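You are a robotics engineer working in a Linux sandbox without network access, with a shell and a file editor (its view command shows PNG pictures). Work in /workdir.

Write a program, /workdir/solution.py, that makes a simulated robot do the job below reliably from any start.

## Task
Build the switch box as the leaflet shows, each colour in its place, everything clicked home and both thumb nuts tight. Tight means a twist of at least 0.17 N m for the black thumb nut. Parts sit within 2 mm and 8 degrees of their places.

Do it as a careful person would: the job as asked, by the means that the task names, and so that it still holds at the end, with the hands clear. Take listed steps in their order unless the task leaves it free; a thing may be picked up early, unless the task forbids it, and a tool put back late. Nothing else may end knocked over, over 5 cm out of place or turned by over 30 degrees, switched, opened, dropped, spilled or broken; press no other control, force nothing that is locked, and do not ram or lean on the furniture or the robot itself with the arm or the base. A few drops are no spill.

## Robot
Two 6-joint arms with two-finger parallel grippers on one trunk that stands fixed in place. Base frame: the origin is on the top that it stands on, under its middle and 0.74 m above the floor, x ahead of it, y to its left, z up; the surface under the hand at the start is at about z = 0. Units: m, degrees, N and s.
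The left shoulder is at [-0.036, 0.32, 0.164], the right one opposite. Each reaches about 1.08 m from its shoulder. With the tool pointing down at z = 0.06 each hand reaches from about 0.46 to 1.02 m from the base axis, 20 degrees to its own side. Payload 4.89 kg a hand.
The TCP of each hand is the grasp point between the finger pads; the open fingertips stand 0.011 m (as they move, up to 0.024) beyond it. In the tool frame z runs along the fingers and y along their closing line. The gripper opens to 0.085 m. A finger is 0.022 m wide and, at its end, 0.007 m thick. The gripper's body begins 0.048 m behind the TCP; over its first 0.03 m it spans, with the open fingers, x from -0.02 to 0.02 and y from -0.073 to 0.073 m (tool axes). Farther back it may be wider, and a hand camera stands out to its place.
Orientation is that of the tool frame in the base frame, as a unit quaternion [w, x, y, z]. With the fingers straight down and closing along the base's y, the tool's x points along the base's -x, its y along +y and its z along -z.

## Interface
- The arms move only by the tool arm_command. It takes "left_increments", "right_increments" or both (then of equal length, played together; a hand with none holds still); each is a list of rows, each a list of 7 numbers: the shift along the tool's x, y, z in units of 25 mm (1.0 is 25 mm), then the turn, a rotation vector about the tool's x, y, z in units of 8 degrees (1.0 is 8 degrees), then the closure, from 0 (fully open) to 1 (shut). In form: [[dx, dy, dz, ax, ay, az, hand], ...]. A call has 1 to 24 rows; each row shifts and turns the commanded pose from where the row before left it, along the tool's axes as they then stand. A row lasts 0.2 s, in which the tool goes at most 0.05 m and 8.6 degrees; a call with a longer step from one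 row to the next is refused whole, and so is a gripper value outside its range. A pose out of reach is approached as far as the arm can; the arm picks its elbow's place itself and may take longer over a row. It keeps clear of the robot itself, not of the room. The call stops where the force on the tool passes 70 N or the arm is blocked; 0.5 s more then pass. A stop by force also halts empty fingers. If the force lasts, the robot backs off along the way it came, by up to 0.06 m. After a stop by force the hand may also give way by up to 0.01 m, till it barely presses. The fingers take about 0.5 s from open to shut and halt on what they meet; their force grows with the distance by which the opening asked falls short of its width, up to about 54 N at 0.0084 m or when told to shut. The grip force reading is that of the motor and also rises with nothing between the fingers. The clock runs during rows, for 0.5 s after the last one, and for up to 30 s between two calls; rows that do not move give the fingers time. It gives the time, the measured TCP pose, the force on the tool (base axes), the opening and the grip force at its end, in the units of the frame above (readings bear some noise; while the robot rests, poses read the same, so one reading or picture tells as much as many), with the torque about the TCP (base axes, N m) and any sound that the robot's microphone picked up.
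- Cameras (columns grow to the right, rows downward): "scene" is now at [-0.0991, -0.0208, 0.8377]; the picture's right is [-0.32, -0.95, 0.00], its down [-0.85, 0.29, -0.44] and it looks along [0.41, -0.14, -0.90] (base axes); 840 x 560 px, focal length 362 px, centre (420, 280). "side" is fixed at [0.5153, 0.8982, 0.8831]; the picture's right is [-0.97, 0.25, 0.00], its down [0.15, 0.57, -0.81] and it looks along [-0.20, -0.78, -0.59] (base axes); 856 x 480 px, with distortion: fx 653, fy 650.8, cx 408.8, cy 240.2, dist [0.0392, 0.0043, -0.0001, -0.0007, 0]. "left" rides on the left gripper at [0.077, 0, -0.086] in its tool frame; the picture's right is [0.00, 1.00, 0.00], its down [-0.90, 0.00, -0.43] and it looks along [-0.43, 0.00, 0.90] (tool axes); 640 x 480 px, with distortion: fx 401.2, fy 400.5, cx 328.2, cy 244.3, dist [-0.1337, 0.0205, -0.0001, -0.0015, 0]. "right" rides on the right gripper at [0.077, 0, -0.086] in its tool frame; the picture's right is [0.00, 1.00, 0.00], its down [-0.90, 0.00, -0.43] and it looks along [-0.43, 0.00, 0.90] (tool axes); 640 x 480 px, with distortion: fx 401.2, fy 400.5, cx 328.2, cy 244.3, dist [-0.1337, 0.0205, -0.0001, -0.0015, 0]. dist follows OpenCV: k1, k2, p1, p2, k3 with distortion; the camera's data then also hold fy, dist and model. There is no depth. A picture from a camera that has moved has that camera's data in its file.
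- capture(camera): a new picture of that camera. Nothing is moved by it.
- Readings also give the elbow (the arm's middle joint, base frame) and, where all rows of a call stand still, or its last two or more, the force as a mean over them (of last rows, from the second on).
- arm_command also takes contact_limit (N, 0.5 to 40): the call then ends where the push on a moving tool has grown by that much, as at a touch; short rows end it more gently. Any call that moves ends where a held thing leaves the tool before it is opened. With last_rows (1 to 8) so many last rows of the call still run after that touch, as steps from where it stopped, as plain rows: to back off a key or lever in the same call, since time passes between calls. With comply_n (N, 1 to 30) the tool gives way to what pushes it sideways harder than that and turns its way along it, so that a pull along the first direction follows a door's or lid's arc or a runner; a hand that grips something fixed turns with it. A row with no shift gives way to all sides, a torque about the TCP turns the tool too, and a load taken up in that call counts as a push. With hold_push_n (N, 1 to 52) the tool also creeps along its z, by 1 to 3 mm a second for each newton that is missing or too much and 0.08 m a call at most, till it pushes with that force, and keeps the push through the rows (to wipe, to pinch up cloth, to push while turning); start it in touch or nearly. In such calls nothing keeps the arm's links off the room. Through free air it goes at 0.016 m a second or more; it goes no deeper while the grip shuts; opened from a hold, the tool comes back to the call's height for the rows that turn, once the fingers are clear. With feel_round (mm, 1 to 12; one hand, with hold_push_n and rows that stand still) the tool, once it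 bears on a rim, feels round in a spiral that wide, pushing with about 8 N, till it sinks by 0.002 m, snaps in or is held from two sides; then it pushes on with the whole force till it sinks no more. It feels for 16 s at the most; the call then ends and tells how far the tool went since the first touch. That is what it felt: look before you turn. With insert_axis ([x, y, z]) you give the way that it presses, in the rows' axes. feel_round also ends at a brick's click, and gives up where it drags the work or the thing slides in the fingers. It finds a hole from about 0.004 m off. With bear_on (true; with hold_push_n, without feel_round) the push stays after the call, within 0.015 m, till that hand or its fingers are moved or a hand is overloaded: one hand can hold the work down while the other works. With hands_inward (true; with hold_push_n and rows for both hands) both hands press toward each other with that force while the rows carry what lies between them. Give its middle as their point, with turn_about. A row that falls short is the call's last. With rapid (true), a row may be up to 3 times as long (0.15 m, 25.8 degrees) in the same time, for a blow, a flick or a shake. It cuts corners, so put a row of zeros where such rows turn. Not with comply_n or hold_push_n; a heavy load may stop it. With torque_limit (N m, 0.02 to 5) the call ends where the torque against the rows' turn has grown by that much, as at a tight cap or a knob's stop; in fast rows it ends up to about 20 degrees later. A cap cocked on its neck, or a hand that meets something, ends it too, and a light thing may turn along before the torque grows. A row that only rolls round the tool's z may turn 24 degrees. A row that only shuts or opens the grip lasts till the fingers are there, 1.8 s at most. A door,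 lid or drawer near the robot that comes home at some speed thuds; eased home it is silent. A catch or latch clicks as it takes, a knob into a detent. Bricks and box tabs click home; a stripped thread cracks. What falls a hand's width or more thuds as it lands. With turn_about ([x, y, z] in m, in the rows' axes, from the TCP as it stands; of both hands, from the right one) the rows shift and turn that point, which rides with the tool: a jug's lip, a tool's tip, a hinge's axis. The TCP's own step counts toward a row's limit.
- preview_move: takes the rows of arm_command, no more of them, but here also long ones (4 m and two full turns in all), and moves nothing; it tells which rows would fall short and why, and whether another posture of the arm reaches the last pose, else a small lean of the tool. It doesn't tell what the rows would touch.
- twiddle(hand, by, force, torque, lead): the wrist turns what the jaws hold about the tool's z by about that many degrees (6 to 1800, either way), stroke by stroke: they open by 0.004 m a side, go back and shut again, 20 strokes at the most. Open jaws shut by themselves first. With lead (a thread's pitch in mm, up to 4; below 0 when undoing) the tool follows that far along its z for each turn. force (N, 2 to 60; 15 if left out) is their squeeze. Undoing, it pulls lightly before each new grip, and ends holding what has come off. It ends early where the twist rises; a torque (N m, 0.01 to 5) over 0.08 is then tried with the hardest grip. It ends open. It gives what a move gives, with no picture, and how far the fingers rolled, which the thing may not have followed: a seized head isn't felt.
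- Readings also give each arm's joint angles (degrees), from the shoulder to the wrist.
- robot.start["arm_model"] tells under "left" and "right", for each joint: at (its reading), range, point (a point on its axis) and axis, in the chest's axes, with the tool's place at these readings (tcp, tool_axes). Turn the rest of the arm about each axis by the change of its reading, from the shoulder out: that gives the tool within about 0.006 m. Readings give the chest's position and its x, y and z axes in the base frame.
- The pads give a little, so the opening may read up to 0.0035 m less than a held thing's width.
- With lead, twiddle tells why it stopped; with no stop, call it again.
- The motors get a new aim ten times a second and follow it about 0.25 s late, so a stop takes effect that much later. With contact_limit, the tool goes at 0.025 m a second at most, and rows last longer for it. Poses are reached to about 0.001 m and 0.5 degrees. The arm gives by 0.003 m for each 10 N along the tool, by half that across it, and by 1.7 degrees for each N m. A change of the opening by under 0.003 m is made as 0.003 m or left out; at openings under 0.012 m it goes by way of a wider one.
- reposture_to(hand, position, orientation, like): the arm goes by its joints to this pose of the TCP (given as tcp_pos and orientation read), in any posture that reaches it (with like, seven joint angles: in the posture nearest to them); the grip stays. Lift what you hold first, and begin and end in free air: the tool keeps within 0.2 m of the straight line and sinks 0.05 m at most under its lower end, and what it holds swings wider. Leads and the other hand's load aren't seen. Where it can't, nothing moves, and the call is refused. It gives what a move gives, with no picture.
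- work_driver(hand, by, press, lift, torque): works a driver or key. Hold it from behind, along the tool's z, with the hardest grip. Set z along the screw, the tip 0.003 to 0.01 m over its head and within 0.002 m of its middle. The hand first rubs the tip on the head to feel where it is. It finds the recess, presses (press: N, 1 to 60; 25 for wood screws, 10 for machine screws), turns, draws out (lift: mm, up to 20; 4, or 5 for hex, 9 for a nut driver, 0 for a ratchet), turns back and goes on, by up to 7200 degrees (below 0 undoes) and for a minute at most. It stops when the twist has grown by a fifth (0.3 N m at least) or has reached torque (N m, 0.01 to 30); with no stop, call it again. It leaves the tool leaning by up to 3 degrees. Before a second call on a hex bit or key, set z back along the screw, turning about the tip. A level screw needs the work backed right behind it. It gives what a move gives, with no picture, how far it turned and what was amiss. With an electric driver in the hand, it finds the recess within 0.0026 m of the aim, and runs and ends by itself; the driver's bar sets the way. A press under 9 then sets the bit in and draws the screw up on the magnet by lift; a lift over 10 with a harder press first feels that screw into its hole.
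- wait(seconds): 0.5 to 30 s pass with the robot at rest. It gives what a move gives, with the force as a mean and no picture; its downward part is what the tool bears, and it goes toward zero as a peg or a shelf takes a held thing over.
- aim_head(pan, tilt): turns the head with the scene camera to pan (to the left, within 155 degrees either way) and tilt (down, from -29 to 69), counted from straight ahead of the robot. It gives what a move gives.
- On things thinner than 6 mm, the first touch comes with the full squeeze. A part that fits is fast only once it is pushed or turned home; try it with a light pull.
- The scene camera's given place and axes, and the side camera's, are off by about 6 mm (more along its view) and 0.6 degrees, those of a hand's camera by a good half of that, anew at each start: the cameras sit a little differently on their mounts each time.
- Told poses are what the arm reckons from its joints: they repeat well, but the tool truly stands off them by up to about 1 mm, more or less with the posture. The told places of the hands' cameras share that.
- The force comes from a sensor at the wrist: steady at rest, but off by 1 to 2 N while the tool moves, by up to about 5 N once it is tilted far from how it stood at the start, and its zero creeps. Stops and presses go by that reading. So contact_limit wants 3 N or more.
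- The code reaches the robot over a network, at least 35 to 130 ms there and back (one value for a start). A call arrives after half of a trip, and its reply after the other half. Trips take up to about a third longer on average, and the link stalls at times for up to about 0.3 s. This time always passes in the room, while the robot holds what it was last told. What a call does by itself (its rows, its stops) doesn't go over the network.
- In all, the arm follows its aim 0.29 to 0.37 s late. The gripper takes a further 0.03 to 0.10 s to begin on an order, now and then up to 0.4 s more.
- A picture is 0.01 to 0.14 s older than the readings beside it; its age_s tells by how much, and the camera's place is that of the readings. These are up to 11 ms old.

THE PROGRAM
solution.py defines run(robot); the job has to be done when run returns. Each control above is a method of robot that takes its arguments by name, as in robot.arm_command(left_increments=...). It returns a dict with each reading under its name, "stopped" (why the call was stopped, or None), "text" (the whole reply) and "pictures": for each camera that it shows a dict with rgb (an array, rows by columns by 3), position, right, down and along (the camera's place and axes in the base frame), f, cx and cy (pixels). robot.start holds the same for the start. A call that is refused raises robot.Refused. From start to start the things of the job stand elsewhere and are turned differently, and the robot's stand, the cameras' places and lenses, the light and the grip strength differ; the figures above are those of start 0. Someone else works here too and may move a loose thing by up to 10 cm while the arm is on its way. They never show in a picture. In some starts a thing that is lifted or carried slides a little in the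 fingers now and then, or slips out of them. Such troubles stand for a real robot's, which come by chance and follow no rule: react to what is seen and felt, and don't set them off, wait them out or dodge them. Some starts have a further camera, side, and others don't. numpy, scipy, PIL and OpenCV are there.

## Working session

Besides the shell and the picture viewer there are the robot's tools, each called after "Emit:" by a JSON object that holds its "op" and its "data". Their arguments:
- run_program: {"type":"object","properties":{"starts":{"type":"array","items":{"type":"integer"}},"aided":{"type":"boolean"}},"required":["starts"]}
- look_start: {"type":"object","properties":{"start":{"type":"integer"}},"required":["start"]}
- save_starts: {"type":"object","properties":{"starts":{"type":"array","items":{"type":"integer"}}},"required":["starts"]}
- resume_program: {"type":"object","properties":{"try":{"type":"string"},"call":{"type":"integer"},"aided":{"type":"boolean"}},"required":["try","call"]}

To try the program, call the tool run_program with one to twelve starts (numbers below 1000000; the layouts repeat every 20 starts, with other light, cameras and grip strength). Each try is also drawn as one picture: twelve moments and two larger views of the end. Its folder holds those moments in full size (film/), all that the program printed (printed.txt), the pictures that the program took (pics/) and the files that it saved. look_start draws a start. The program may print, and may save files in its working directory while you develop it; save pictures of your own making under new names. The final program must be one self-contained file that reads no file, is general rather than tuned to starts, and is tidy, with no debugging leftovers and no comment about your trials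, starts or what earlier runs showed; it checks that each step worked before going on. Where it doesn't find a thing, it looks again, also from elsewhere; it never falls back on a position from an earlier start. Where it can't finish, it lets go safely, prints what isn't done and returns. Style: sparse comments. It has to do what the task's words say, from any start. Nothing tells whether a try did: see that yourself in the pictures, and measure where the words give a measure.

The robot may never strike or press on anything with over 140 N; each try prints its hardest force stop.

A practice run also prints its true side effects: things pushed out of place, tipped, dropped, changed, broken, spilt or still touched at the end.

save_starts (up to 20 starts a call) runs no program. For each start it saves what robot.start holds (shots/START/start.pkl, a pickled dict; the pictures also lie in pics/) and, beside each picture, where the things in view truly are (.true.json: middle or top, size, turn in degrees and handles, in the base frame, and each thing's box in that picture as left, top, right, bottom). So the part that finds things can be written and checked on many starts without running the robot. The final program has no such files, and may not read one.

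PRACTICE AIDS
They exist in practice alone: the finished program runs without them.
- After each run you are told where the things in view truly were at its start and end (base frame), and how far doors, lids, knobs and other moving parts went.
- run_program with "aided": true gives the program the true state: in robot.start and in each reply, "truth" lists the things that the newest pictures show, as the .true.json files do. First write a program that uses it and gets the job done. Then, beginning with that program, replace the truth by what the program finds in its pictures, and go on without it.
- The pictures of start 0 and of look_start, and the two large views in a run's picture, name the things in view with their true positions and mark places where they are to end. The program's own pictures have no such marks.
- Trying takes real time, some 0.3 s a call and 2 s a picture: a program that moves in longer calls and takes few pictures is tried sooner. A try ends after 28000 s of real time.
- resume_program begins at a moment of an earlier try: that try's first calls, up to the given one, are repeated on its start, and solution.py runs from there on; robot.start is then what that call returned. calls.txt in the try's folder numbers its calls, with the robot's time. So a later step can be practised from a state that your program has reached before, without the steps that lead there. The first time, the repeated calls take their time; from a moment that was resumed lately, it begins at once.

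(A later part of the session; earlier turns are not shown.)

```bash
cd /workdir && cat src/i_job.py
```

```text
# ---------------------------------------------------------------- the job

# Offsets for trying an opening: along the box, across it, and a turn as the shift at the thing's end (mm).
PECKS = 0.45 * np.array([(0, 0, 0), (0, 0, 0), (1, 0, 0), (-1, 0, 0), (0, 1, 0), (0, -1, 0), (0, 0, 1.6), (0, 0, -1.6), (1, 1, 0), (-1, -1, 0),
                         (1, -1, 0), (-1, 1, 0), (2.1, 0, 0), (-2.1, 0, 0), (0, 2.1, 0), (0, -2.1, 0)])
# For pressing each kind home: the opening of the fingers and the height of the face that they bear on (mm).
PRESSES = {'fuse': (0, 12.2), 'relay': (0, 24.7), 'meter': (21, 3.5), 'rocker': (16.4, 2), 'lamp': (0, 11.5)}
TIGHT = 0.17
HELD = (2.5, 0.5, 2.5, 2.5, 6, 2)


class Assembler(Planner):
    """The steps of the leaflet."""

    def holder(self, thing):
        return next((hand for hand in self.hands if hand.load is thing), None)

    def in_opening(self, thing):
        off = (thing.T - self.home(thing))[:3, 3] / MM
        return thing is not self.cover and norm(off[:2]) < 3 and off[2] < FITS[thing.kind].entry + 1 and thing.T[2, 2] > 0.95

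    def gauge(self, hand, views, parents=None, slack=0.4, spread=HELD):
        """Measure how the load sits in the hand; the parents give the tool's pose for each view."""
        thing = hand.load
        parents = parents or [hand.pose] * len(views)
        sights = [(view, thing.shape, parent, view.screens + self.clutter()) for view, parent in zip(views, parents)]
        results = [fit(sights, thing.grip, np.multiply(spread, k), wide, np.array(slack)) for k, wide in ((0.4, 0), (1, 14), (2, 30))]
        merit, grip = max(((share * resemblance(sights, T) ** 0.5 * bias, T) for (T, share), bias in zip(results, (1, 0.97, 0.85))), key=lambda f: f[0])
        if merit > 0.15:
            thing.grip = squared(thing, grip, Y)
        return merit

    def pick_up(self, thing):
        """Look closely, look again from just above, and lift the thing, unless it stands in its opening."""
        if thing.T is None:
            self.search(thing)
        view, earlier = None, []
        for _ in range(14):
            if self.in_opening(thing):
                return None
            pick = self.any_pick(thing)
            way = (pick.hand, thing.T @ inv(pick.grip)) if pick else next(self.drags(thing), None)
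            if way is None and view is None:
                view = self.sight(self.hands[int(thing.centre[1] < 0)], thing) or self.search(thing)
                continue
            if way is None:
                raise Trouble('no way to grip it')
            hand, T = way[:2]
            if view is None or view.hand is not hand:
                view = self.sight(hand, thing, [backed(T, 0.045), T], earlier) or self.search(thing)
                continue
            if pick is None:
                self.drag(thing, *way)
                earlier = []
            else:
                self.travel(hand, backed(T, 0.045), pick.opening, [T], 1)
                earlier = [hand.picture()]
                if self.confirm(thing, view, earlier[0]) and (pick := self.adjusted(thing, pick)):
                    return self.grasp(thing, pick)
            view = None
        raise Trouble('it could not be sighted')

    def drag(self, thing, hand, T, shift, on_top):
        self.travel(hand, backed(T, 0.045), 0.0, [T, moved(T, shift)], 1)
        hand.settle(moved(T, 0.008 * Z), step=0.005, contact_limit=5)
        if hand.line(moved(T, -0.008 * on_top * Z), 0.001, contact_limit=3):
            hand.rise(-0.0015 if on_top else 0.0025)
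        hand.line(moved(hand.aim, shift), 0.004, contact_limit=15)
        hand.rise(0.005)
        hand.line(backed(hand.aim, 0.04))
        thing.misses.append(thing.T)
        thing.T = moved(thing.T, shift)

    def confirm(self, thing, first, last):
        """Check that a thing has stayed where it was, and fit it to both pictures."""
        clutter = self.clutter(thing, self.tray)
        if thing is not self.cover:
            self.discount(last)
        merit, T = refine([last], thing.shape, thing.T, FIXED if thing is self.cover else LEVEL, clutter)
        if merit < 0.2 or norm(apply(T, thing.shape.middle) - thing.centre) > 0.004:
            return False
        steady = refine([first, last], thing.shape, thing.T, (1.5, 1.5, 1, 1, 1, 3), clutter, 0.5)
        loose = refine([first, last], thing.shape, thing.T, LOOSE, clutter, 0.5)
        lowest = apply(thing.T, thing.shape.points)[:, 2].min()
        thing.T = loose[1] if loose[0] > 1.1 * steady[0] else steady[1]
        if thing.kind == 'meter' and reads_upright([first, last], thing.T) < 0:
            thing.T = thing.T @ frame(turn(Z, 180))
            return False
        low, ray = apply(thing.T, thing.shape.points)[:, 2].min(), last.eye - thing.centre
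        thing.T = moved(thing.T, max(-low, 0) * ray / ray[2])
        return abs(low - lowest) < 0.006

    def adjusted(self, thing, pick):
        """The same pick after a small change of the thing's pose, drawn back as far as the floor asks."""
        if thing.round:
            thing.T = squared(thing, thing.T, (pick.hand.pose @ pick.grip)[:3, 1])
        solid = self.obstacles(thing) + TABLE
        for back in (0, 0.0003, 0.0006, 0.001, 0.0015):
            T = backed(thing.T @ inv(pick.grip), back)
            if (gripper(pick.width) + gripper(pick.opening)).room(T, solid)[0] > 0.0001:
                return pick._replace(grip=inv(T) @ thing.T)
        return None

    def grasp(self, thing, pick):
        """Grip and lift; the fingers feel for the floor beside a fuse that lies flat."""
        hand, T = pick.hand, thing.T @ inv(pick.grip)
        hand.settle(backed(T, 0.03))
        hand.line(backed(T, 0.006), 0.005, contact_limit=5)
        if thing.kind == 'fuse' and abs(thing.T[2, 0]) > 0.9:
            hand.settle(backed(T, 0.003), step=0.002, contact_limit=4)
            hand.settle(moved(T, -0.0045 * Z), step=0.001, contact_limit=3)
            lower = gripper(hand.width).at(hand.pose).corners()[..., 2].min() - apply(thing.T, thing.shape.points)[:, 2].min()
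            thing.T = moved(thing.T, np.clip(lower, -0.002, 0.002) * Z)
        else:
            hand.settle(T, step=0.002, contact_limit=4)
        off = (hand.pose - T)[:3, 3]
        if max(norm(off[:2]), off[2]) < 0.003 and abs(hand.grip(0) - pick.width + 0.001) < 0.003:
            hand.take(thing, thing.T)
            thing.grip = centred(thing, thing.grip)
            self.lift(hand)
            return hand
        hand.grip(pick.opening)
        hand.line(backed(hand.aim, 0.05))
        thing.misses.append(thing.T)
        raise Trouble('the grip missed')

    def lift(self, hand):
        """Raise the load; one that sticks in the foam is drawn out with a straight, growing pull."""
        hand.zero = hand.force
        if hand.rise(0.012, 0.004, contact_limit=8):
            for _ in range(5):
                hand.push(np.r_[-0.8 * (hand.force - hand.zero)[:2], -12])
                if hand.force[2] - hand.zero[2] > -4:
                    break
        hand.rise(0.04)

    def hand_over(self, giver, thing):
        """Pass the thing to the other hand in the grip that it is set in with; tells whether that can be done."""
        taker, width = giver.other, FITS[thing.kind].width * MM
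        found = self.meeting(giver, thing, thing.grip, giver.width, 0.0)
        if not found:
            return False
        T, final = found
        self.travel(giver, T)
        self.travel(taker, backed(T @ thing.grip @ inv(final), 0.05), width + 0.012, rest=1, together=True)
        self.gauge(giver, [giver.picture(), taker.picture()], slack=[0.5, 2.5])
        seen = giver.pose @ thing.grip
        T = seen @ inv(final)
        if thing.round:
            T = squared(thing, seen, (taker.pose @ final)[:3, 1]) @ inv(final)
        back = np.clip(0.001 - room_between(thing, thing.grip[None], giver.width, inv(T) @ seen)[0], 0, 1)
        if back > 0.0025 or angle(T[:3, :3], taker.pose[:3, :3]) > 25:
            return False
        T = backed(T, back)
        taker.settle(backed(T, 0.02))
        taker.settle(T, step=0.003, contact_limit=4)
        if norm(taker.pose[:3, 3] - T[:3, 3]) > 0.0025 or abs(taker.grip(0) - width + 0.001) > 0.003:
            taker.grip(width + 0.012)
            taker.line(backed(taker.aim, 0.05))
            raise Trouble('the other hand missed it')
        taker.take(thing, seen)
        thing.grip = centred(thing, thing.grip)
        giver.grip(giver.width + 0.012)
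        taker.line(backed(taker.aim, 0.06), 0.02)
        return True

    def put_down(self, hand):
        thing = hand.load
        places = list(itertools.islice(self.resting_places(hand, thing), 8))
        if not places:
            raise Trouble('no room to put it down')
        T = next((T for T in places if self.handy_at(thing, T @ thing.grip)), places[0])
        self.travel(hand, moved(T, 0.045 * Z), then=[T])
        hand.line(moved(T, 0.01 * Z))
        hand.line(moved(T, -0.001 * Z), 0.002, contact_limit=3)
        self.let_go(hand, 0.012, 0.05)

    def let_go(self, hand, wider, back):
        hand.leave()
        hand.grip(min(hand.width + wider, 0.085))
        hand.line(backed(hand.aim, back))

    def fetch(self, thing):
        """Get the thing into a hand that can set it in; returns that hand, or None if it stands in its opening."""
        for _ in range(6):
            hand = self.holder(thing) or self.pick_up(thing)
            if hand is None:
                return None
            self.gauge(hand, [hand.picture()])
            if self.suits(hand, thing):
                return hand
            if abs(hand.width - hand.span) > 0.0035 or not self.hand_over(hand, thing):
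                self.put_down(hand)
        raise Trouble('no grip for setting it in')

    def seat_or_trouble(self, hand, thing):
        T = self.seat_pose(hand, thing, thing.grip) if self.suits(hand, thing) else None
        if T is None:
            raise Trouble('it sits badly in the hand')
        return T

    def side_view(self, hand, thing, T, eye):
        """The other hand's picture of the held thing over its seat, across the line of sight from the eye."""
        points = np.r_[apply(hand.pose @ thing.grip, thing.shape.boxes.corners().reshape(-1, 3)), self.home(thing)[:3, 3] + 0.01 * RING]
        ways = unit(unit(self.random.normal(size=(2500, 3)) * [1, 1, 0]) + self.random.uniform(0.3, 1.2, (2500, 1)) * Z)
        costs = 2 * abs(slant(ways, unit(eye - points.mean(0))) - 85) + 120 * ways[:, 2]
        for distance in np.array([0.19, 0.24, 0.3]) + 0.7 * thing.shape.radius:
            if view := self.look(hand.other, points, distance, ways, costs, 0.085, beside=[hand.aim, T, moved(T, 0.06 * Z)]):
                return view
        return None

    def first_view(self, hand, thing, T):
        """A picture of the held thing and the box; the cover blocks its own hand's sight."""
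        return (thing is self.cover and self.side_view(hand, thing, T, hand.eye)) or hand.picture()

    def sight_in(self, hand, thing, T):
        """Measure the held thing against the box from two sides; returns the tool pose that brings it home."""
        first = self.first_view(hand, thing, T) if thing is self.cover else None
        second = self.side_view(hand, thing, T, first.eye if first else hand.eye)
        views = [view for view in (first or hand.picture(), second) if view]
        bases = [self.register(view) for view in views]
        if bases[0][1] < 0.4:
            self.track(views[0])
            raise Trouble('the box is not clear to see')
        views, bases = zip(*[(view, base) for view, (base, share) in zip(views, bases) if share > 0.4])
        self.set_base(bases[0])
        spread = HELD if views[0].hand is hand else (3, 3, 3, 1, 2, 1)
        self.gauge(hand, views, [base @ inv(bases[0]) @ hand.pose for base in bases], 0.2, spread)
        return self.seat_or_trouble(hand, thing)

    def left_to_go(self, hand, T):
        return (hand.pose[2, 3] - T[2, 3]) / MM

    def enter(self, hand, thing, T):
        """Lower the thing past the rim of its opening, trying close by if it stands on it; tells whether it went in."""
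        rim, home = FITS[thing.kind].entry, self.home(thing)
        for dx, dy, spin in PECKS * MM:
            hand.settle(home @ flat(dx, dy, np.degrees(spin / thing.shape.radius), (rim + 1.5) * MM) @ inv(home) @ T)
            hand.zero = hand.force
            hand.rise(-5.5 * MM, 0.001, contact_limit=3.5)
            if self.left_to_go(hand, T) < rim - 2.2 or thing.kind in ('fuse', 'relay') and self.yields(hand):
                return True
            self.ease(hand)
            hand.rise(0.003)
        return False

    def yields(self, hand):
        """Whether the held thing sinks under a moderate push, as it does into spring contacts but not on a rim."""
        hand.push(6 * Z)
        height = hand.pose[2, 3]
        hand.push(10 * Z)
        return height - hand.pose[2, 3] > 0.0005

    def bear_down(self, hand, most, lowest, sways=0):
        """Push straight down until something snaps or the tool is that low, swaying once the push is hard; returns the last push and height."""
        sides = list(4 * RING[np.arange(sways) * 5 % 12])
        for _ in range(18 + sways):
            force, way = hand.force - hand.zero, hand.pose[2, 3] - lowest
            if self.snapped or way < 0.0002 or force[2] > most - 2 and not sides:
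                break
            if force[2] < 4:
                hand.rise(-min(0.004, way + 0.0002), 0.002)
            elif force[2] > 42 and sides:
                hand.push(np.r_[0.8 * (sides.pop() - force)[:2], min(3, most - force[2])])
            else:
                hand.push(np.r_[-0.7 * force[:2], min(10, most - force[2])])
        reached = hand.force[2] - hand.zero[2], hand.pose[2, 3]
        self.ease(hand)
        return reached

    def ease(self, hand):
        hand.line(hand.pose)

    def insert(self, hand, thing):
        """Bring the held thing into its opening, push it as far as the fingers can go with it, and let go."""
        way, self.snapped = FITS[thing.kind], False
        T = self.seat_or_trouble(hand, thing)
        high = moved(T, (STUD * MM + 0.012 - apply(self.home(thing), thing.shape.points)[:, 2].min()) * Z)
        self.travel(hand, high, then=[T], rest=1)
        self.track(view := self.first_view(hand, thing, T))
        self.gauge(hand, [view if view.hand is hand else hand.picture()])
        T = self.seat_or_trouble(hand, thing)
        if angle(T[:3, :3], hand.pose[:3, :3]) > 10 or norm((T - high)[:2, 3]) > 0.003:
            self.travel(hand, moved(T, (high - T)[2, 3] * Z), then=[T])
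        for _ in range(2):
            hand.line(moved(T, (way.entry + (21 if thing is self.cover else 9)) * MM * Z), 0.005, 1, contact_limit=6)
            T = self.sight_in(hand, thing, T)
            for up in (7, 4):
                hand.settle(moved(T, (way.entry + up) * MM * Z), step=0.01, contact_limit=5)
            if self.enter(hand, thing, T):
                break
        else:
            hand.rise(0.05)
            raise Trouble('it does not go in')
        if thing.kind == 'nut':
            hand.rise((way.stop - 1 - self.left_to_go(hand, T)) * MM, 0.002, contact_limit=6)
        elif thing is not self.cover:
            self.bear_down(hand, 32, T[2, 3] + (way.stop or -1.5) * MM)
        elif self.bear_down(hand, 18, T[2, 3] - 0.003)[1] > T[2, 3] + 0.0025:
            hand.rise(0.09)
            raise Trouble('it does not go down')
        hand.leave()
        hand.grip(hand.width + (0.0045 if thing.kind == 'fuse' else 0.008))

    def come_over(self, thing):
        """Bring an empty hand above a thing that stands in its opening; returns that hand."""
        for hand, grip in itertools.product(self.hands[::-1 if self.setbacks % 2 else 1], final_grips(thing)):
            if (T := self.seat_pose(hand, thing, grip)) is not None:
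                self.travel(hand, moved(T, 0.045 * Z), FITS[thing.kind].width * MM + 0.01, [T], 1)
                self.track(hand.picture())
                thing.T = moved(self.home(thing), FITS[thing.kind].entry * MM * Z)
                return hand
        raise Trouble('out of reach')

    def press(self, hand, thing):
        """Press a thing that stands in its opening with the fingertips; tells whether it is home."""
        opening, top = PRESSES[thing.kind]
        home, room = self.home(thing), self.obstacles(thing)
        above = max(thing.T[2, 3] - home[2, 3], 0.002) + 0.004
        poses = [frame(turn(Z, roll) @ axes(hand.pose[:3, 1], -Z), home[:3, 3] + (top * MM + tip(opening * MM)) * Z) for roll in (0, 90, -90)]
        T = next((T for T in poses[1:] if thing.kind == 'fuse' and self.reachable(hand, T, gripper(0), room)), poses[0])
        hand.rise(T[2, 3] + above - hand.pose[2, 3], 0.01, contact_limit=6 if hand.pose[2, 3] > T[2, 3] + above else 40)
        hand.grip(opening * MM)
        if T is not poses[0]:
            self.make_room(hand, hand.linkage.inverse(np.array(between(hand.aim, T)), 0), hand.body())
            hand.line(moved(T, (above + 0.002) * Z), rest=1)
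        hand.settle(moved(T, above * Z))
        hand.zero = hand.force
        force, height = self.bear_down(hand, 60, T[2, 3] - 0.003, 8)
        left = (height - T[2, 3]) / MM
        thing.entered = self.snapped or force > 20 and left < FITS[thing.kind].entry - 1
        return self.snapped or thing.entered and self.setbacks > 1 and left < 0.8

    def over_stud(self, hand, nut):
        """Set the open fingers round the nut, upright and in line with its stud."""
        T, share = self.register(hand.picture())
        if share > 0.4:
            self.set_base(T)
        height = 0.0065 + tip(FITS['nut'].width * MM)
        hand.settle(frame(axes(hand.pose[:3, 1], -Z), self.home(nut)[:3, 3] + height * Z), step=0.01, contact_limit=6)

    def twiddle(self, hand, nut, by):
        """Turn the nut stroke by stroke; tells whether it met resistance."""
        stopped = self.call('twiddle', hand=hand.name, by=by, force=15, lead=np.copysign(0.8, by), torque=0.08)
        hand.aim, hand.opening = hand.pose, hand.width
        nut.turned += (by > 0) * self.last['fingers rolled']
        if hand.width < 0.02:
            nut.entered = False
            raise Trouble('it is not on its stud')
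        return stopped

    def tighten(self, hand, nut):
        """One stroke in small steps, with the full grip and a push that keeps the box still; returns the twist reached."""
        self.over_stud(hand, nut)
        start, hand.zero, zero = hand.aim, hand.force, hand.read('moment')[2]
        hand.grip(0)
        twists, reached = [0.0] * 4, 0.0
        for step in range(16):
            if step % 2 == 0:
                hand.push(np.clip(0.9 * (10 * Z - hand.force + hand.zero), -3, 9))
            hand.line(hand.aim @ frame(turn(Z, 3)))
            twists.append(hand.read('moment')[2] - zero)
            reached = max(reached, np.mean(twists[-4:]))
            if reached > 1.9 * TIGHT:
                break
        self.ease(hand)
        hand.grip(hand.width + 0.01)
        hand.line(start)
        return reached

    def screw_down(self, hand, nut):
        """Run the nut down its stud and tighten it; one that stops within four turns is backed off and started again."""
        self.make_room(hand, hand.linkage.inverse(hand.pose @ np.array([frame(turn(Z, a)) for a in range(-90, 120, 30)])), hand.body())
        for _ in range(7):
            self.over_stud(hand, nut)
            if not self.twiddle(hand, nut, 900):
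                continue
            if nut.turned < 1440:
                self.twiddle(hand, nut, -360)
            elif self.tighten(hand, nut) > 1.5 * TIGHT:
                return True
        nut.entered = self.setbacks % 2 == 0
        return False

    def set_in(self, thing):
        if thing.placed:
            return
        if not thing.entered and (hand := self.fetch(thing)):
            self.insert(hand, thing)
        else:
            hand = self.come_over(thing)
        thing.entered = True
        home = self.screw_down(hand, thing) if thing.kind == 'nut' else thing is self.cover or self.snapped or self.press(hand, thing)
        if home:
            thing.placed, thing.T, self.snapped = True, self.home(thing), False
        hand.settle(moved(hand.pose, 0.055 * Z), rest=1)
        if not home:
            raise Trouble('it is not home')

    def recover(self, thing):
        """Get clear after a setback and make sure where things are."""
        for hand in self.hands:
            self.draw_back(hand)
        if hand := self.holder(thing):
            if self.setbacks % 2 == 0:
                self.put_down(hand)
        elif self.setbacks % 4 == 0:
            self.take_stock(thorough=True)
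        elif thing.T is not None and not thing.entered:
            drop = apply(thing.T, thing.shape.points)[:, 2].min() - floor([t for t in self.stands() if t is not thing], thing.centre)
            thing.T = moved(thing.T, -max(drop, 0) * Z * (not self.in_opening(thing)))
            self.search(thing)

    def persist(self, name, step, recover):
        """Try a step until it works; tells whether it did."""
        for self.setbacks in range(14):
            try:
                if self.setbacks:
                    recover()
                step()
                return True
            except Trouble as trouble:
                print(f'{name}: {trouble}')
        return False

    def begin(self):
        for hand in self.hands:
            x, _, z = hand.aim[:3, 3]
            hand.rise(max(0.33 - z, 0))
            hand.line(moved(hand.aim, min(0.52 - x, 0) * X))
        self.take_stock()

    def finish(self):
        for hand in self.hands:
            if hand.load:
                self.put_down(hand)
        self.park()

    def build(self):
        steps = [*self.parts[:5], self.cover, *self.parts[5:]]
        if self.chassis.T is not None or self.persist('survey', self.begin, self.park):
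            for thing in steps:
                if not self.persist(thing.name, lambda: self.set_in(thing), lambda: self.recover(thing)):
                    break
        self.persist('clearing away', self.finish, self.park)
        left = [thing.name for thing in steps if not thing.placed]
        print('Not done: ' + ', '.join(left) if left else 'The switch box is built.')


def run(robot):
    Assembler(robot).build()
```

```bash
cd /workdir && cat src/f_hand.py
```

```text
# ---------------------------------------------------------------- moving

# How the arm gives under load: each joint in rad per N m, the tool in m per N.
JOINT_GIVE, ALONG_GIVE, ACROSS_GIVE = np.repeat([0.00025, 0.002], 3), 0.0003, 0.00015


class Hand:
    """One arm: its commanded pose, its grip and its camera."""

    def __init__(self, cell, name):
        start = cell.robot.start
        self.cell, self.name = cell, name
        self.linkage = Linkage(start['arm_model'][name], np.array(start['chest position']))
        self.aim = self.pose
        self.opening = min(self.width, 0.085)
        self.load, self.span, self.zero = None, 0.0, np.zeros(3)
        self.mount, self.mat = MOUNT, None

    def read(self, what):
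        return np.array(self.cell.last[f'{self.name}_{what}'], float)

    @property
    def pose(self):
        return frame(Rotation.from_quat(np.roll(self.read('orientation'), -1)).as_matrix(), self.read('tcp_pos'))

    @property
    def width(self):
        return float(self.read('grip_width'))

    @property
    def force(self):
        return self.read('wrist_force')

    @property
    def joints(self):
        return self.read('joint angles')[[0, 1, 3, 4, 5, 6]]

    @property
    def eye(self):
        return (self.pose @ self.mount)[:3, 3]

    @property
    def other(self):
        return next(hand for hand in self.cell.hands if hand is not self)

    def body(self):
        own = gripper(self.width)
        return own + self.load.shape.boxes.at(self.load.grip) if self.load else own

    def take(self, thing, T):
        """Count the thing at T as held by this hand."""
        self.other.load = None if self.other.load is thing else self.other.load
        self.load, self.span, thing.grip = thing, self.width, inv(self.pose) @ T

    def leave(self):
        """Count the load as standing where it is now."""
        if self.load:
            self.load.T, self.load.grip, self.load = self.pose @ self.load.grip, None, None

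    def follow(self, poses, **options):
        """Play one row for each pose; returns why it was stopped, if it was."""
        closure = float(np.clip(1 - self.opening / 0.085, 0, 1))
        for first in range(0, len(poses), 24):
            chain = [self.aim, *poses[first:first + 24]]
            rows = [increment(a, b) + [closure] for a, b in zip(chain, chain[1:])]
            stopped = self.cell.call('arm_command', **{self.name + '_increments': rows}, **options)
            self.aim = self.pose if stopped else chain[-1]
            for hand in self.cell.hands:
                if hand.load and hand.width < 0.0015:
                    hand.leave()
                    raise Trouble('it slipped out of the fingers')
            if stopped:
                return stopped
        return None

    def line(self, T, step=0.04, rest=0, **options):
        return self.follow(between(self.aim, T, step) + [T] * rest, **options)

    def rise(self, by, step=0.04, **options):
        return self.line(moved(self.aim, by * Z), step, **options)

    def rest(self, rows=2, **options):
        return self.follow([self.aim] * rows, **options)

    def settle(self, T, **options):
        """Go to T, counting from where the hand is measured to be."""
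        self.aim = self.pose
        return self.line(T, **options)

    def push(self, change):
        """Shift the aim so that the force on the tool changes by so much while it is held in place."""
        q, z = self.joints, self.pose[:3, 2]
        T = self.linkage.forward(q)
        levers = (self.linkage.forward(q + 0.01 * np.eye(6)) - T)[:, :3, 3] / np.radians(0.01)
        bent = self.linkage.forward(q - np.degrees(JOINT_GIVE * (levers @ change))) @ inv(T)
        return self.line(moved(bent @ self.aim, -ACROSS_GIVE * change - (ALONG_GIVE - ACROSS_GIVE) * (change @ z) * z), 0.002)

    def grip(self, opening):
        self.opening = opening
        self.rest(1)
        return self.width

    def screens(self, q, width):
        """The parts of the robot that may block this hand's camera."""
        out = gripper(width).grown(0.001).at(self.linkage.forward(q)) + gripper(self.other.width).at(self.other.pose) + MAST[3:]
        for hand, posture, links in ((self, q, 6), (self.other, self.other.joints, 9)):
            places, radii, link = hand.linkage.balls(posture)
            out += Boxes(places, np.tile(np.eye(3), (len(radii), 1, 1)), np.outer(radii, [0.85] * 3))[link < links]
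        return out

    def picture(self):
        self.cell.call('capture', camera=self.name)
        view = View(self.cell.last['pictures'][self.name], self.pose @ self.mount)
        view.hand, view.tool, view.width = self, self.pose, self.width
        own = gripper(self.width).grown(0.001).at(self.pose)
        view.screens = own + self.screens(self.joints, self.width)[len(own):]
        view.mat = view.mat if self.mat is None else self.mat
        return view

    def calibrate(self, views):
        """Find how the camera sits on its mount from the fingertips in its pictures."""
        sights = []
        for view in views:
            h, t = view.width / 2 / MM, tip(view.width) / MM
            knuckles = Boxes.spans([[-13, 8, k * (h + 0.6), k * (h + 20), t - 50, t - 36] for k in (-1, 1)])
            view.T = MOUNT
            sights.append((view, pads(view.width), np.eye(4), gripper(view.width)[4:].grown(-0.002) + knuckles))
        best = 0.0
        for shift in 0.0015 * np.r_[[0 * X], np.eye(3), -np.eye(3)]:
            T, share = fit(sights, frame(p=shift), (2.5, 2.5, 3.5, 0.35, 0.35, 0.35), 28, reaches=(3, 2.5, 2, 1.5, 1, 1, 1))
            if share > best:
                best, self.mount = share, inv(T) @ MOUNT
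            if best > 0.75:
                break
        self.mat = mat_colour(views)
        for view in views:
            view.T, view.mat = view.tool @ self.mount, self.mat
        return best


def increment(Ta, Tb):
    step = inv(Ta) @ Tb
    return [float(v) for v in (*step[:3, 3] / 0.025, *np.degrees(logm(step[:3, :3])) / 8)]


def between(Ta, Tb, step=0.04):
    spin = logm(Ta[:3, :3].T @ Tb[:3, :3])
    shift = Tb[:3, 3] - Ta[:3, 3]
    n = max(1, int(np.ceil(max(norm(shift) / step, np.degrees(norm(spin)) / 8) - 1e-6)))
    return [frame(Ta[:3, :3] @ expm(spin * k / n), Ta[:3, 3] + shift * k / n) for k in range(1, n + 1)]


def strung(corners, step):
    return np.concatenate([np.linspace(a, b, int(abs(b - a).max() / step) + 2) for a, b in zip(corners, corners[1:])])


def effort(q, start):
    return norm((q - start) * [1.5, 1.5, 1, 0.7, 0.7, 0.4])


PARKED = np.array([[swing, lean, bend, lean + bend, 90, 0] for swing in (-70, -105, -45, -20, 5, 30, 55, 85)
                   for lean, bend in ((-38, 96), (-30, 108), (-12, 104), (-12, 70))], float)


class Cell:
    """Both arms and what stands round them."""

    def __init__(self, robot):
        self.robot, self.last = robot, robot.start
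        self.hands = [Hand(self, 'left'), Hand(self, 'right')]
        self.furniture = Boxes.spans([[400, 700, -900, 900, 0, 145], [480, 700, -400, 900, 0, 270], [660, 900, -1500, 1500, 0, 1500]])
        self.things = []
        self.random = np.random.default_rng(1)
        self.snapped, self.setbacks = False, 0

    def call(self, name, **arguments):
        try:
            reply = getattr(self.robot, name)(**arguments)
        except self.robot.Refused as refusal:
            raise Trouble(f'{name} was refused: {refusal}') from None
        self.last = {**self.last, **reply}
        self.snapped |= any(word in line for line in reply['text'].splitlines() if line.startswith('heard') for word in ('snap', 'click'))
        return reply.get('stopped')

    def clutter(self, *skip):
        """The boxes of all things that are not in a hand."""
        return sum((t.shape.boxes.at(t.T) for t in self.things if t.T is not None and t.grip is None and t not in skip), Boxes())

    def obstacles(self, *skip):
        return self.furniture + self.clutter(*skip)

    def arm_gap(self, hand, q, body, room):
        """Spare room of the links and of the hand against the robot's own parts, for each posture."""
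        places, radii, link = hand.linkage.balls(q)
        T = hand.linkage.forward(q)
        tall = room[room.c[:, 2] + room.reach()[:, 2] > 0.04] + BLANKET + MAST
        gap = (tall.distance(places[:, link > 2]) - radii[link > 2]).min(1) - 0.012
        gap = np.minimum(gap, body.room(T, MAST) - 0.008)
        for near, far in ((link < 4, link > 5), (link == 5, link == 8)):
            apart = norm(places[:, near, None] - places[:, None, far]) - radii[near, None] - radii[far]
            gap = np.minimum(gap, apart.min((1, 2)) - 0.008)
        local = (places[:, link < 6] - T[:, None, :3, 3]) @ T[:, :3, :3]
        return np.minimum(gap, (body.distance(local) - radii[link < 6]).min(1) - 0.01)

    def mutual_gap(self, hand, q, body, still, still_body, hands=True):
        """Spare room against the other arm in the posture still."""
        places, radii, _ = hand.linkage.balls(q)
        theirs = hand.other.linkage.balls(still)[0]
        their_boxes = still_body.at(hand.other.linkage.forward(still))
        T = hand.linkage.forward(q)
        local = (theirs - T[:, None, :3, 3]) @ T[:, :3, :3]
        gap = (norm(places[:, :, None] - theirs) - radii[:, None] - radii).min((1, 2)) - 0.025
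        gap = np.minimum(gap, (their_boxes.distance(places) - radii).min(1) - 0.015)
        gap = np.minimum(gap, (body.distance(local) - radii).min(1) - 0.015)
        return np.minimum(gap, body.room(T, their_boxes) - 0.012) if hands else gap

    def free(self, hand, q, body, room, still=None):
        """Spare room for travelling through these postures."""
        gap = np.minimum(body.room(hand.linkage.forward(q), room + BLANKET) - 0.012, self.arm_gap(hand, q, body, room))
        return gap if still is None else np.minimum(gap, self.mutual_gap(hand, q, body, still, hand.other.body()))

    def route(self, hand, goal, body, tries=60):
        """Postures that lead to the goal without coming nearer to anything than the ends are."""
        start, room, still = hand.joints, self.obstacles(), hand.other.joints
        ends = np.minimum(self.free(hand, np.array([start, goal]), body, room, still), 0) - 0.001

        def passable(corners):
            for step in (12, 2):
                q = strung(corners, step)
                fade = [np.clip(1.5 - abs(q - end).max(1) / 10, 0, 1) for end in (start, goal)]
                if (self.free(hand, q, body, room, still) < np.minimum(ends[0] * fade[0], ends[1] * fade[1])).any():
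                    return False
            return True

        def raised(q, up, back=0.0):
            return hand.linkage.inverse(moved(backed(hand.linkage.forward(q), back), up * Z))

        def options():
            yield from ([], [raised((start + goal) / 2, 0.05)], [raised(start, 0, 0.05), raised(goal, 0, 0.05)],
                        [raised((start + goal) / 2, 0.15)], [raised(start, 0.08, 0.04), raised(goal, 0.08, 0.04)])
            for k in range(tries):
                spots = np.array([(start + goal) / 2] if k % 2 else [start, goal])
                spots += self.random.normal(size=spots.shape) * [1, 1, 1, 1, 0.5, 1.5] * (10 + k / 3) - [0, 10, 0, 0, 0, 0]
                yield list(raised(spots, 0))

        return next(([*vias, goal] for vias in options() if np.isfinite(vias).all() and passable([start, *vias, goal])), None)

    def drive(self, hand, corners, rest=0):
        """Follow a path of postures with rows of the longest allowed length; tells whether the hand got there."""
        path = hand.linkage.forward(strung([hand.joints, *corners], 0.25))
        rows, last = [], hand.aim
        for before, now in zip(path, path[1:]):
            if norm(now[:3, 3] - last[:3, 3]) > 0.047 or angle(now[:3, :3], last[:3, :3]) > 8.3:
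                rows.append(before)
                last = before
        hand.follow(rows + [path[-1]] * (1 + rest))
        if norm(hand.pose[:3, 3] - hand.aim[:3, 3]) > 0.002 or angle(hand.pose[:3, :3], hand.aim[:3, :3]) > 1:
            hand.rest()
            hand.aim = hand.pose
        return norm(hand.pose[:3, 3] - path[-1, :3, 3]) < 0.005 and angle(hand.pose[:3, :3], path[-1, :3, :3]) < 2

    def step_aside(self, hand, postures, body, needs=(0.05, 0.01, -0.012)):
        """Move this arm out of the way of the other one's postures."""
        start = hand.joints
        spots = sorted(PARKED + [0, 0, 0, 0, 0, np.clip(start[5], -150, 150)], key=lambda q: effort(q, start))
        gaps = [self.mutual_gap(hand.other, postures, body, q, hand.body(), False).min() for q in spots]
        for need in needs:
            for q in [q for q, gap in zip(spots, gaps) if gap > need][:3]:
                if corners := self.route(hand, q, hand.body(), 20):
                    return self.drive(hand, corners)
        return False

    def make_room(self, hand, postures, body):
        other = hand.other
        if self.mutual_gap(hand, postures, body, other.joints, other.body()).min() < 0.005:
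            self.step_aside(other, postures, body)

    def travel(self, hand, T, opening=None, then=(), rest=0, together=False):
        """Go to T by a clear way; unless they work together, the other arm makes room, also for the poses that come then."""
        postures = hand.linkage.inverse(np.array([T, *then]))
        if not np.isfinite(postures).all():
            raise Trouble('out of reach')
        body = hand.body() if opening is None else hand.body() + gripper(opening)
        if not together:
            self.make_room(hand, postures, body)
        for attempt in range(3):
            if corners := self.route(hand, postures[0], body, 60 if attempt or together else 4):
                hand.opening = hand.opening if opening is None else opening
                if self.drive(hand, corners, rest):
                    return
            elif not together:
                self.step_aside(hand.other, np.r_[strung([hand.joints, postures[0]], 8), postures], body, (0.05 + 0.07 * attempt, 0.01, -0.012))
        raise Trouble('no clear way')

    def draw_back(self, hand):
        """Leave close quarters along the fingers or straight up."""
        body, room, still = hand.body(), self.obstacles(), hand.other.joints
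        if self.free(hand, hand.joints[None], body, room, still)[0] < 0:
            ways = np.array([backed(hand.pose, 0.05), moved(hand.pose, 0.05 * Z)])
            ways = ways[np.isfinite(hand.linkage.inverse(ways)[:, 0]) & (ways[:, 2, 3] > hand.pose[2, 3] - 0.02)]
            if len(ways):
                hand.line(ways[0], 0.01, contact_limit=12)

    def park(self):
        for hand in self.hands:
            self.draw_back(hand)
        for hand in self.hands:
            self.step_aside(hand, hand.other.joints[None], hand.other.body())
```

```bash
cd /workdir && cat src/g_bench.py
```

```text
# ---------------------------------------------------------------- looking

SURVEY = {'left': [(0.42, 0.12), (0.47, 0.4), (0.22, 0.25), (0.15, 0.05), (0.33, -0.05), (0.14, -0.17), (0.3, -0.27)],
          'right': [(0.15, -0.62), (0.35, -0.6), (0.53, -0.42), (0.27, -0.45), (0.13, -0.27), (0.32, -0.22), (0.52, -0.17)]}
SHIFTED = (6, 6, 1, 0.3, 0.3, 3)
RING = np.array([turn(Z, a) @ X for a in range(0, 360, 30)] + [0 * X])


class Bench(Cell):
    """The things of the job and where they are."""

    def __init__(self, robot):
        super().__init__(robot)
        self.chassis, self.cover, self.tray = Thing('chassis', CHASSIS), Thing('cover', COVER, seat=(0, 0, PLATE)), Thing('tray', TRAY)
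        self.chassis.placed = True
        self.parts = make_parts()
        self.things = [self.chassis, self.cover, self.tray, *self.parts]
        self.mat = None

    @property
    def base(self):
        """What the next part goes onto."""
        return self.cover if self.cover.placed else self.chassis

    def set_base(self, T):
        box = T @ inv(self.base.seat)
        for thing in self.things:
            if thing.placed or thing.entered:
                thing.T = box @ thing.seat

    def home(self, thing):
        return self.chassis.T @ thing.seat

    def stands(self):
        return [t for t in (self.tray, self.chassis, self.cover) if t.T is not None and t.grip is None]

    def look(self, hand, points, distance, ways=None, costs=0.0, opening=None, then=(), beside=()):
        """A picture of the points from the handiest of many viewpoints, from above unless ways are given.

        Then are the poses that this hand takes next; beside those that the other one takes meanwhile.
        """
        if ways is None:
            ways = unit(Z + self.random.normal(size=(600, 3)) * self.random.uniform(0.02, 0.3, (600, 1)))
            costs = 4 * slant(ways, Z)
        sight = hand.mount[:3, :3] @ unit([0, -0.2, 1])
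        R = axes(self.random.normal(size=ways.shape), -ways) @ axes(Y, sight).T
        eyes = points.mean(0) + distance * ways
        T = frame(R, eyes - R @ hand.mount[:3, 3])
        q = hand.linkage.inverse(T)
        costs = costs + effort(q, hand.linkage.inverse(then[0]) if len(then) else hand.joints)
        order = np.argsort(costs)[:np.isfinite(costs).sum()]
        width = hand.width if opening is None else opening
        body, room, good = hand.body() + gripper(width), self.obstacles(), []
        stills = [hand.other.linkage.inverse(pose) for pose in beside]
        if not stills:
            ends = hand.linkage.inverse(np.array([T[order[0]], *then])) if len(order) else hand.joints[None]
            stills = [max(PARKED[::4], key=lambda still: self.mutual_gap(hand, ends, body, still, hand.other.body()).sum())]
        for first in range(0, len(order), 60):
            some = order[first:first + 60]
            gap = self.free(hand, q[some], body, room)
            for still in stills:
                gap = np.minimum(gap, self.mutual_gap(hand, q[some], body, still, hand.other.body()))
            good += list(some[gap > 0.003])
            if len(good) >= 25:
                break
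        tall = room[room.c[:, 2] + room.reach()[:, 2] > points[:, 2].max() + 0.005]
        good = sorted(good[:25], key=lambda k: costs[k] + 300 * (hand.screens(q[k], width) + tall).hide(eyes[k], points).mean())
        for k in good[:3]:
            loads = [h.load for h in self.hands]
            try:
                self.travel(hand, T[k], opening, then, 1, together=len(beside) > 0)
                return hand.picture()
            except Trouble:
                if loads != [h.load for h in self.hands]:
                    raise
        return None

    def overlook(self, spot, distance=0.4):
        """A wide picture of a spot, by an empty hand if one gets there."""
        for hand in sorted(self.hands, key=lambda h: (h.load is not None, abs(norm(spot[:2] - h.linkage.base[:2]) - 0.5))):
            self.step_aside(hand.other, hand.joints[None], hand.body(), (0.15, 0.05))
            if view := self.look(hand, spot * [1, 1, 0] + 0.1 * RING, distance, opening=None if hand.load else 0.085):
                return view
        raise Trouble('no view')

    def survey(self):
        """Pictures of the whole bench."""
        views = []
        for hand in self.hands:
            clear = np.array([[10, 0, 100, 100, 90, 0], [60, 30, 70, 100, 90, 0]], float)
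            if hand.other.joints[0] > -40:
                self.step_aside(hand.other, clear, hand.body(), (0.2, 0.1, 0.0))
            own = [self.look(hand, np.array([x, y, 0]) + 0.12 * RING, 0.42, opening=None if hand.load else opening)
                   for (x, y), opening in zip(SURVEY[hand.name], itertools.cycle((0.085, 0.05, 0.085, 0.02)))]
            own = [view for view in own if view]
            if hand.mat is None:
                hand.calibrate(own[:5])
            for view in own:
                view.T, view.mat = view.tool @ hand.mount, hand.mat
            views += own
        return views

    def find_stands(self, views):
        installed = self.clutter(*[t for t in self.things if not t.placed or t is self.base or t is self.chassis])
        searches = [(self.chassis, 0.008, range(0, 180, 5), 0.7), (self.cover, DECK * MM, range(0, 180, 5), 0.7),
                    (self.tray, FOAM * MM, range(0, 180, 6), 0.3)]
        for thing, height, yaws, left in searches[self.cover.placed:]:
            if thing.grip is None:
                merit, T = find_large(thing.shape, views, height, yaws, high=(0.7, left), z=thing.placed * thing.seat[2, 3], clutter=installed)
                if merit > 0.3 and thing is self.base:
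                    self.set_base(T)
                elif merit > 0.3:
                    thing.T = T

    def furnish(self, views):
        """Boxes for the wall, the leaflet and whatever else stands at the back; also where the mat is."""
        self.mat = Chart(views, (0, -0.8), (0.8, 0.7), 0.005, 0.0)
        merit, sheet = find_large(LEAFLET, views, 0, range(-12, 13, 3), (0.35, -0.5), pattern=Shape([('grey', block(0, 60, -210, 210, 0, 1))]))
        if merit < 0.25:
            return
        points = self.mat.points
        clear = ndimage.binary_opening(self.mat.clear > 0.4, np.ones((3, 3)))
        wall = np.percentile((clear * points[..., 0]).max(0), 90) / MM
        known = (abs(apply(inv(sheet), points)[..., 1]) < 0.22) | (floor(self.stands(), points, 0.02) > 0)
        taken = ndimage.binary_opening(~clear & ~known, np.ones((9, 9))) & (points[..., 0] > 0.52)
        fronts = np.where(taken, points[..., 0], 1).min(0) / MM
        rows = [[fronts[k:k + 4].min() - 5, 1000, y - 5, y + 20, 0, 140] for k in range(0, len(fronts), 4) for y in [points[0, k, 1] / MM]]
        rows = [row for row in rows if row[0] < wall] + [[wall, 1000, -1500, 1500, 0, 1500], [400, 1000, 550, 1500, 0, 280],
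                                                         [400, 1000, -1500, -800, 0, 280], [0, 400, 470, 1500, 0, 35]]
        slope = frame(turn(Y, np.degrees(np.arctan2(149, 257))))
        self.furniture = (Boxes.spans(rows) + Boxes.spans([-2, 120, -214, 214, 0, 300]).at(sheet @ slope)
                          + Boxes.spans([145, 300, -214, 214, 0, 260]).at(sheet))

    def discount(self, view):
        """Mark the edges of the tray and the box in a picture, so that they do not pass for those of a part."""
        view.trust, trust = None, np.ones(view.rgb.shape[:2], np.float32)
        for stand in self.stands():
            T, share = fit([(view, stand.shape, np.eye(4), view.screens)], stand.T, (2, 2, 1, 0.2, 0.2, 1), 6, reaches=(2, 1))
            for x, y in 16 * view.project(apply(T, outline(view, stand.shape, T, view.screens)[0])) if share > 0.5 else ():
                cv2.circle(trust, (int(x), int(y)), 32, 0.25, cv2.FILLED, shift=4)
        view.trust = trust

    def spot_parts(self, parts, views, low, high, pitch, least=0.0, aloft=False):
        """Search an area for these parts; each takes its best candidate that no better one has claimed."""
        for view in views:
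            self.discount(view)
        stands = [t for t in self.stands() if aloft or t is self.tray]
        chart = Chart(views, low, high, pitch, lambda p: floor(stands, p, 0.004) + 0.01)
        cells = np.moveaxis((chart.points[..., :2] - self.mat.low) / self.mat.pitch, -1, 0)
        where = ndimage.map_coordinates(cv2.blur(self.mat.clear, (13, 13)), cells, order=0) > 0.3
        where |= floor(self.stands(), chart.points, 0.01) > 0
        where &= floor([t for t in self.stands() if t not in stands], chart.points, 0.002) == 0
        found, by_shape = [], {}
        for part in parts:
            if part.shape not in by_shape:
                count = 8 if part.kind in ('nut', 'relay', 'meter') else 5
                by_shape[part.shape] = candidates(part, views, chart, stands, where, count, least)
            found += [(merit * part.credit(T), T, part) for merit, T in by_shape[part.shape]]
        taken, spotted = self.clutter(*parts, self.tray), {}
        for merit, T, part in sorted(found, key=lambda f: -f[0]):
            boxes = part.shape.boxes.at(T)
            if part not in spotted and boxes.gaps(taken).min() > -0.0035:
                spotted[part] = merit, T
                taken += boxes
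        return spotted

    def take_stock(self, thorough=False):
        """Look over the whole bench and find all that is still loose."""
        views = self.survey()
        self.find_stands(views)
        if self.chassis.T is None or self.cover.T is None:
            raise Trouble('the chassis or the cover is not in sight')
        if self.mat is None:
            self.furnish(views)
        loose = [part for part in self.parts if not (part.placed or part.entered) and part.grip is None]
        spotted = self.spot_parts(loose, views, (0, -0.72), (0.68, 0.46), 0.002, 0.0 if thorough else 0.9, thorough)
        for part in loose:
            merit, T = spotted.get(part, (0, None))
            part.T = T if merit > (0.03 if thorough else 0.12) else None

    def locate(self, thing, views, reach, least):
        """Find a thing within reach of where it was; tells whether it is there."""
        low, high = thing.centre[:2] - reach, thing.centre[:2] + reach
        if thing is self.cover:
            merit, T = find_large(COVER, views, DECK * MM, range(0, 180, 5), low - 0.15, high + 0.15)
        else:
            merit, T = self.spot_parts([thing], views, low, high, 0.001 if reach < 0.06 else 0.0015, aloft=True).get(thing, (0, None))
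            home, clutter = self.home(thing), self.clutter(thing, self.tray)
            seated = [moved(home, up * MM * Z) for up in (1, 4, 8) if norm((home[:3, 3] - thing.centre)[:2]) < reach]
            again = [refine(views, thing.shape, guess, LOOSE, clutter) for guess in (thing.T, *seated)]
            merit, T = max([(merit, T)] + [(0.9 * rating * thing.credit(pose), pose) for rating, pose in again], key=lambda f: f[0])
        if merit > least:
            thing.T = T
        return merit > least

    def sight(self, hand, thing, then=(), earlier=()):
        """A close picture in which a thing is found again, or None."""
        view = self.look(hand, thing.centre + thing.shape.radius * RING, 0.2 + 0.8 * thing.shape.radius, opening=0.085, then=then)
        least = 0.3 if self.setbacks < 3 else 0.2
        if not (view and (self.locate(thing, [view, *earlier], 0.03, least) or self.locate(thing, [view], 0.13, least))):
            return None
        if thing.kind == 'meter' and reads_upright([view], thing.T) < 0:
            thing.T = thing.T @ frame(turn(Z, 180))
        return view

    def search(self, thing):
        """Look for a thing that is not where it was, first from above that place and then everywhere."""
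        if thing.T is not None:
            view = self.overlook(thing.centre)
            if self.tray.T is not None and norm(thing.centre - self.tray.centre) < 0.15:
                merit, T = find_large(TRAY, [view], FOAM * MM, range(0, 180, 6), self.tray.centre[:2] - 0.25, self.tray.centre[:2] + 0.25)
                self.tray.T = T if merit > 0.5 else self.tray.T
            T, share = self.register(view, SHIFTED)
            if share > 0.55 and norm(thing.centre - self.base.centre) < 0.2:
                self.set_base(T)
            if self.locate(thing, [view], 0.16, 0.04) and self.sight(view.hand, thing):
                return
        self.take_stock(thorough=True)
        if thing.T is None:
            raise Trouble('it is not in sight')

    def register(self, view, spread=(2, 2, 1.5, 0.3, 0.3, 1)):
        """The pose of the base as this picture has it, and the share of its edges met."""
        screens = view.screens + self.clutter(self.chassis, self.base, *[p for p in self.parts[:5] if self.cover.placed])
        screens = sum((hand.body().at(hand.pose)[len(gripper(0)):] for hand in self.hands), screens)
        wide = int(2 + spread[0] / norm(view.eye - self.base.centre))
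        return fit([(view, self.base.shape, np.eye(4), screens)], self.base.T, spread, wide)

    def track(self, view):
        """Keep up with the box, which slides a little under each push and may have been moved."""
        T, share = self.register(view, SHIFTED)
        if share < 0.45:
            views = [view, self.overlook(self.base.centre)]
            self.find_stands(views)
            raise Trouble('the box is not where it was')
        self.set_base(T)
```

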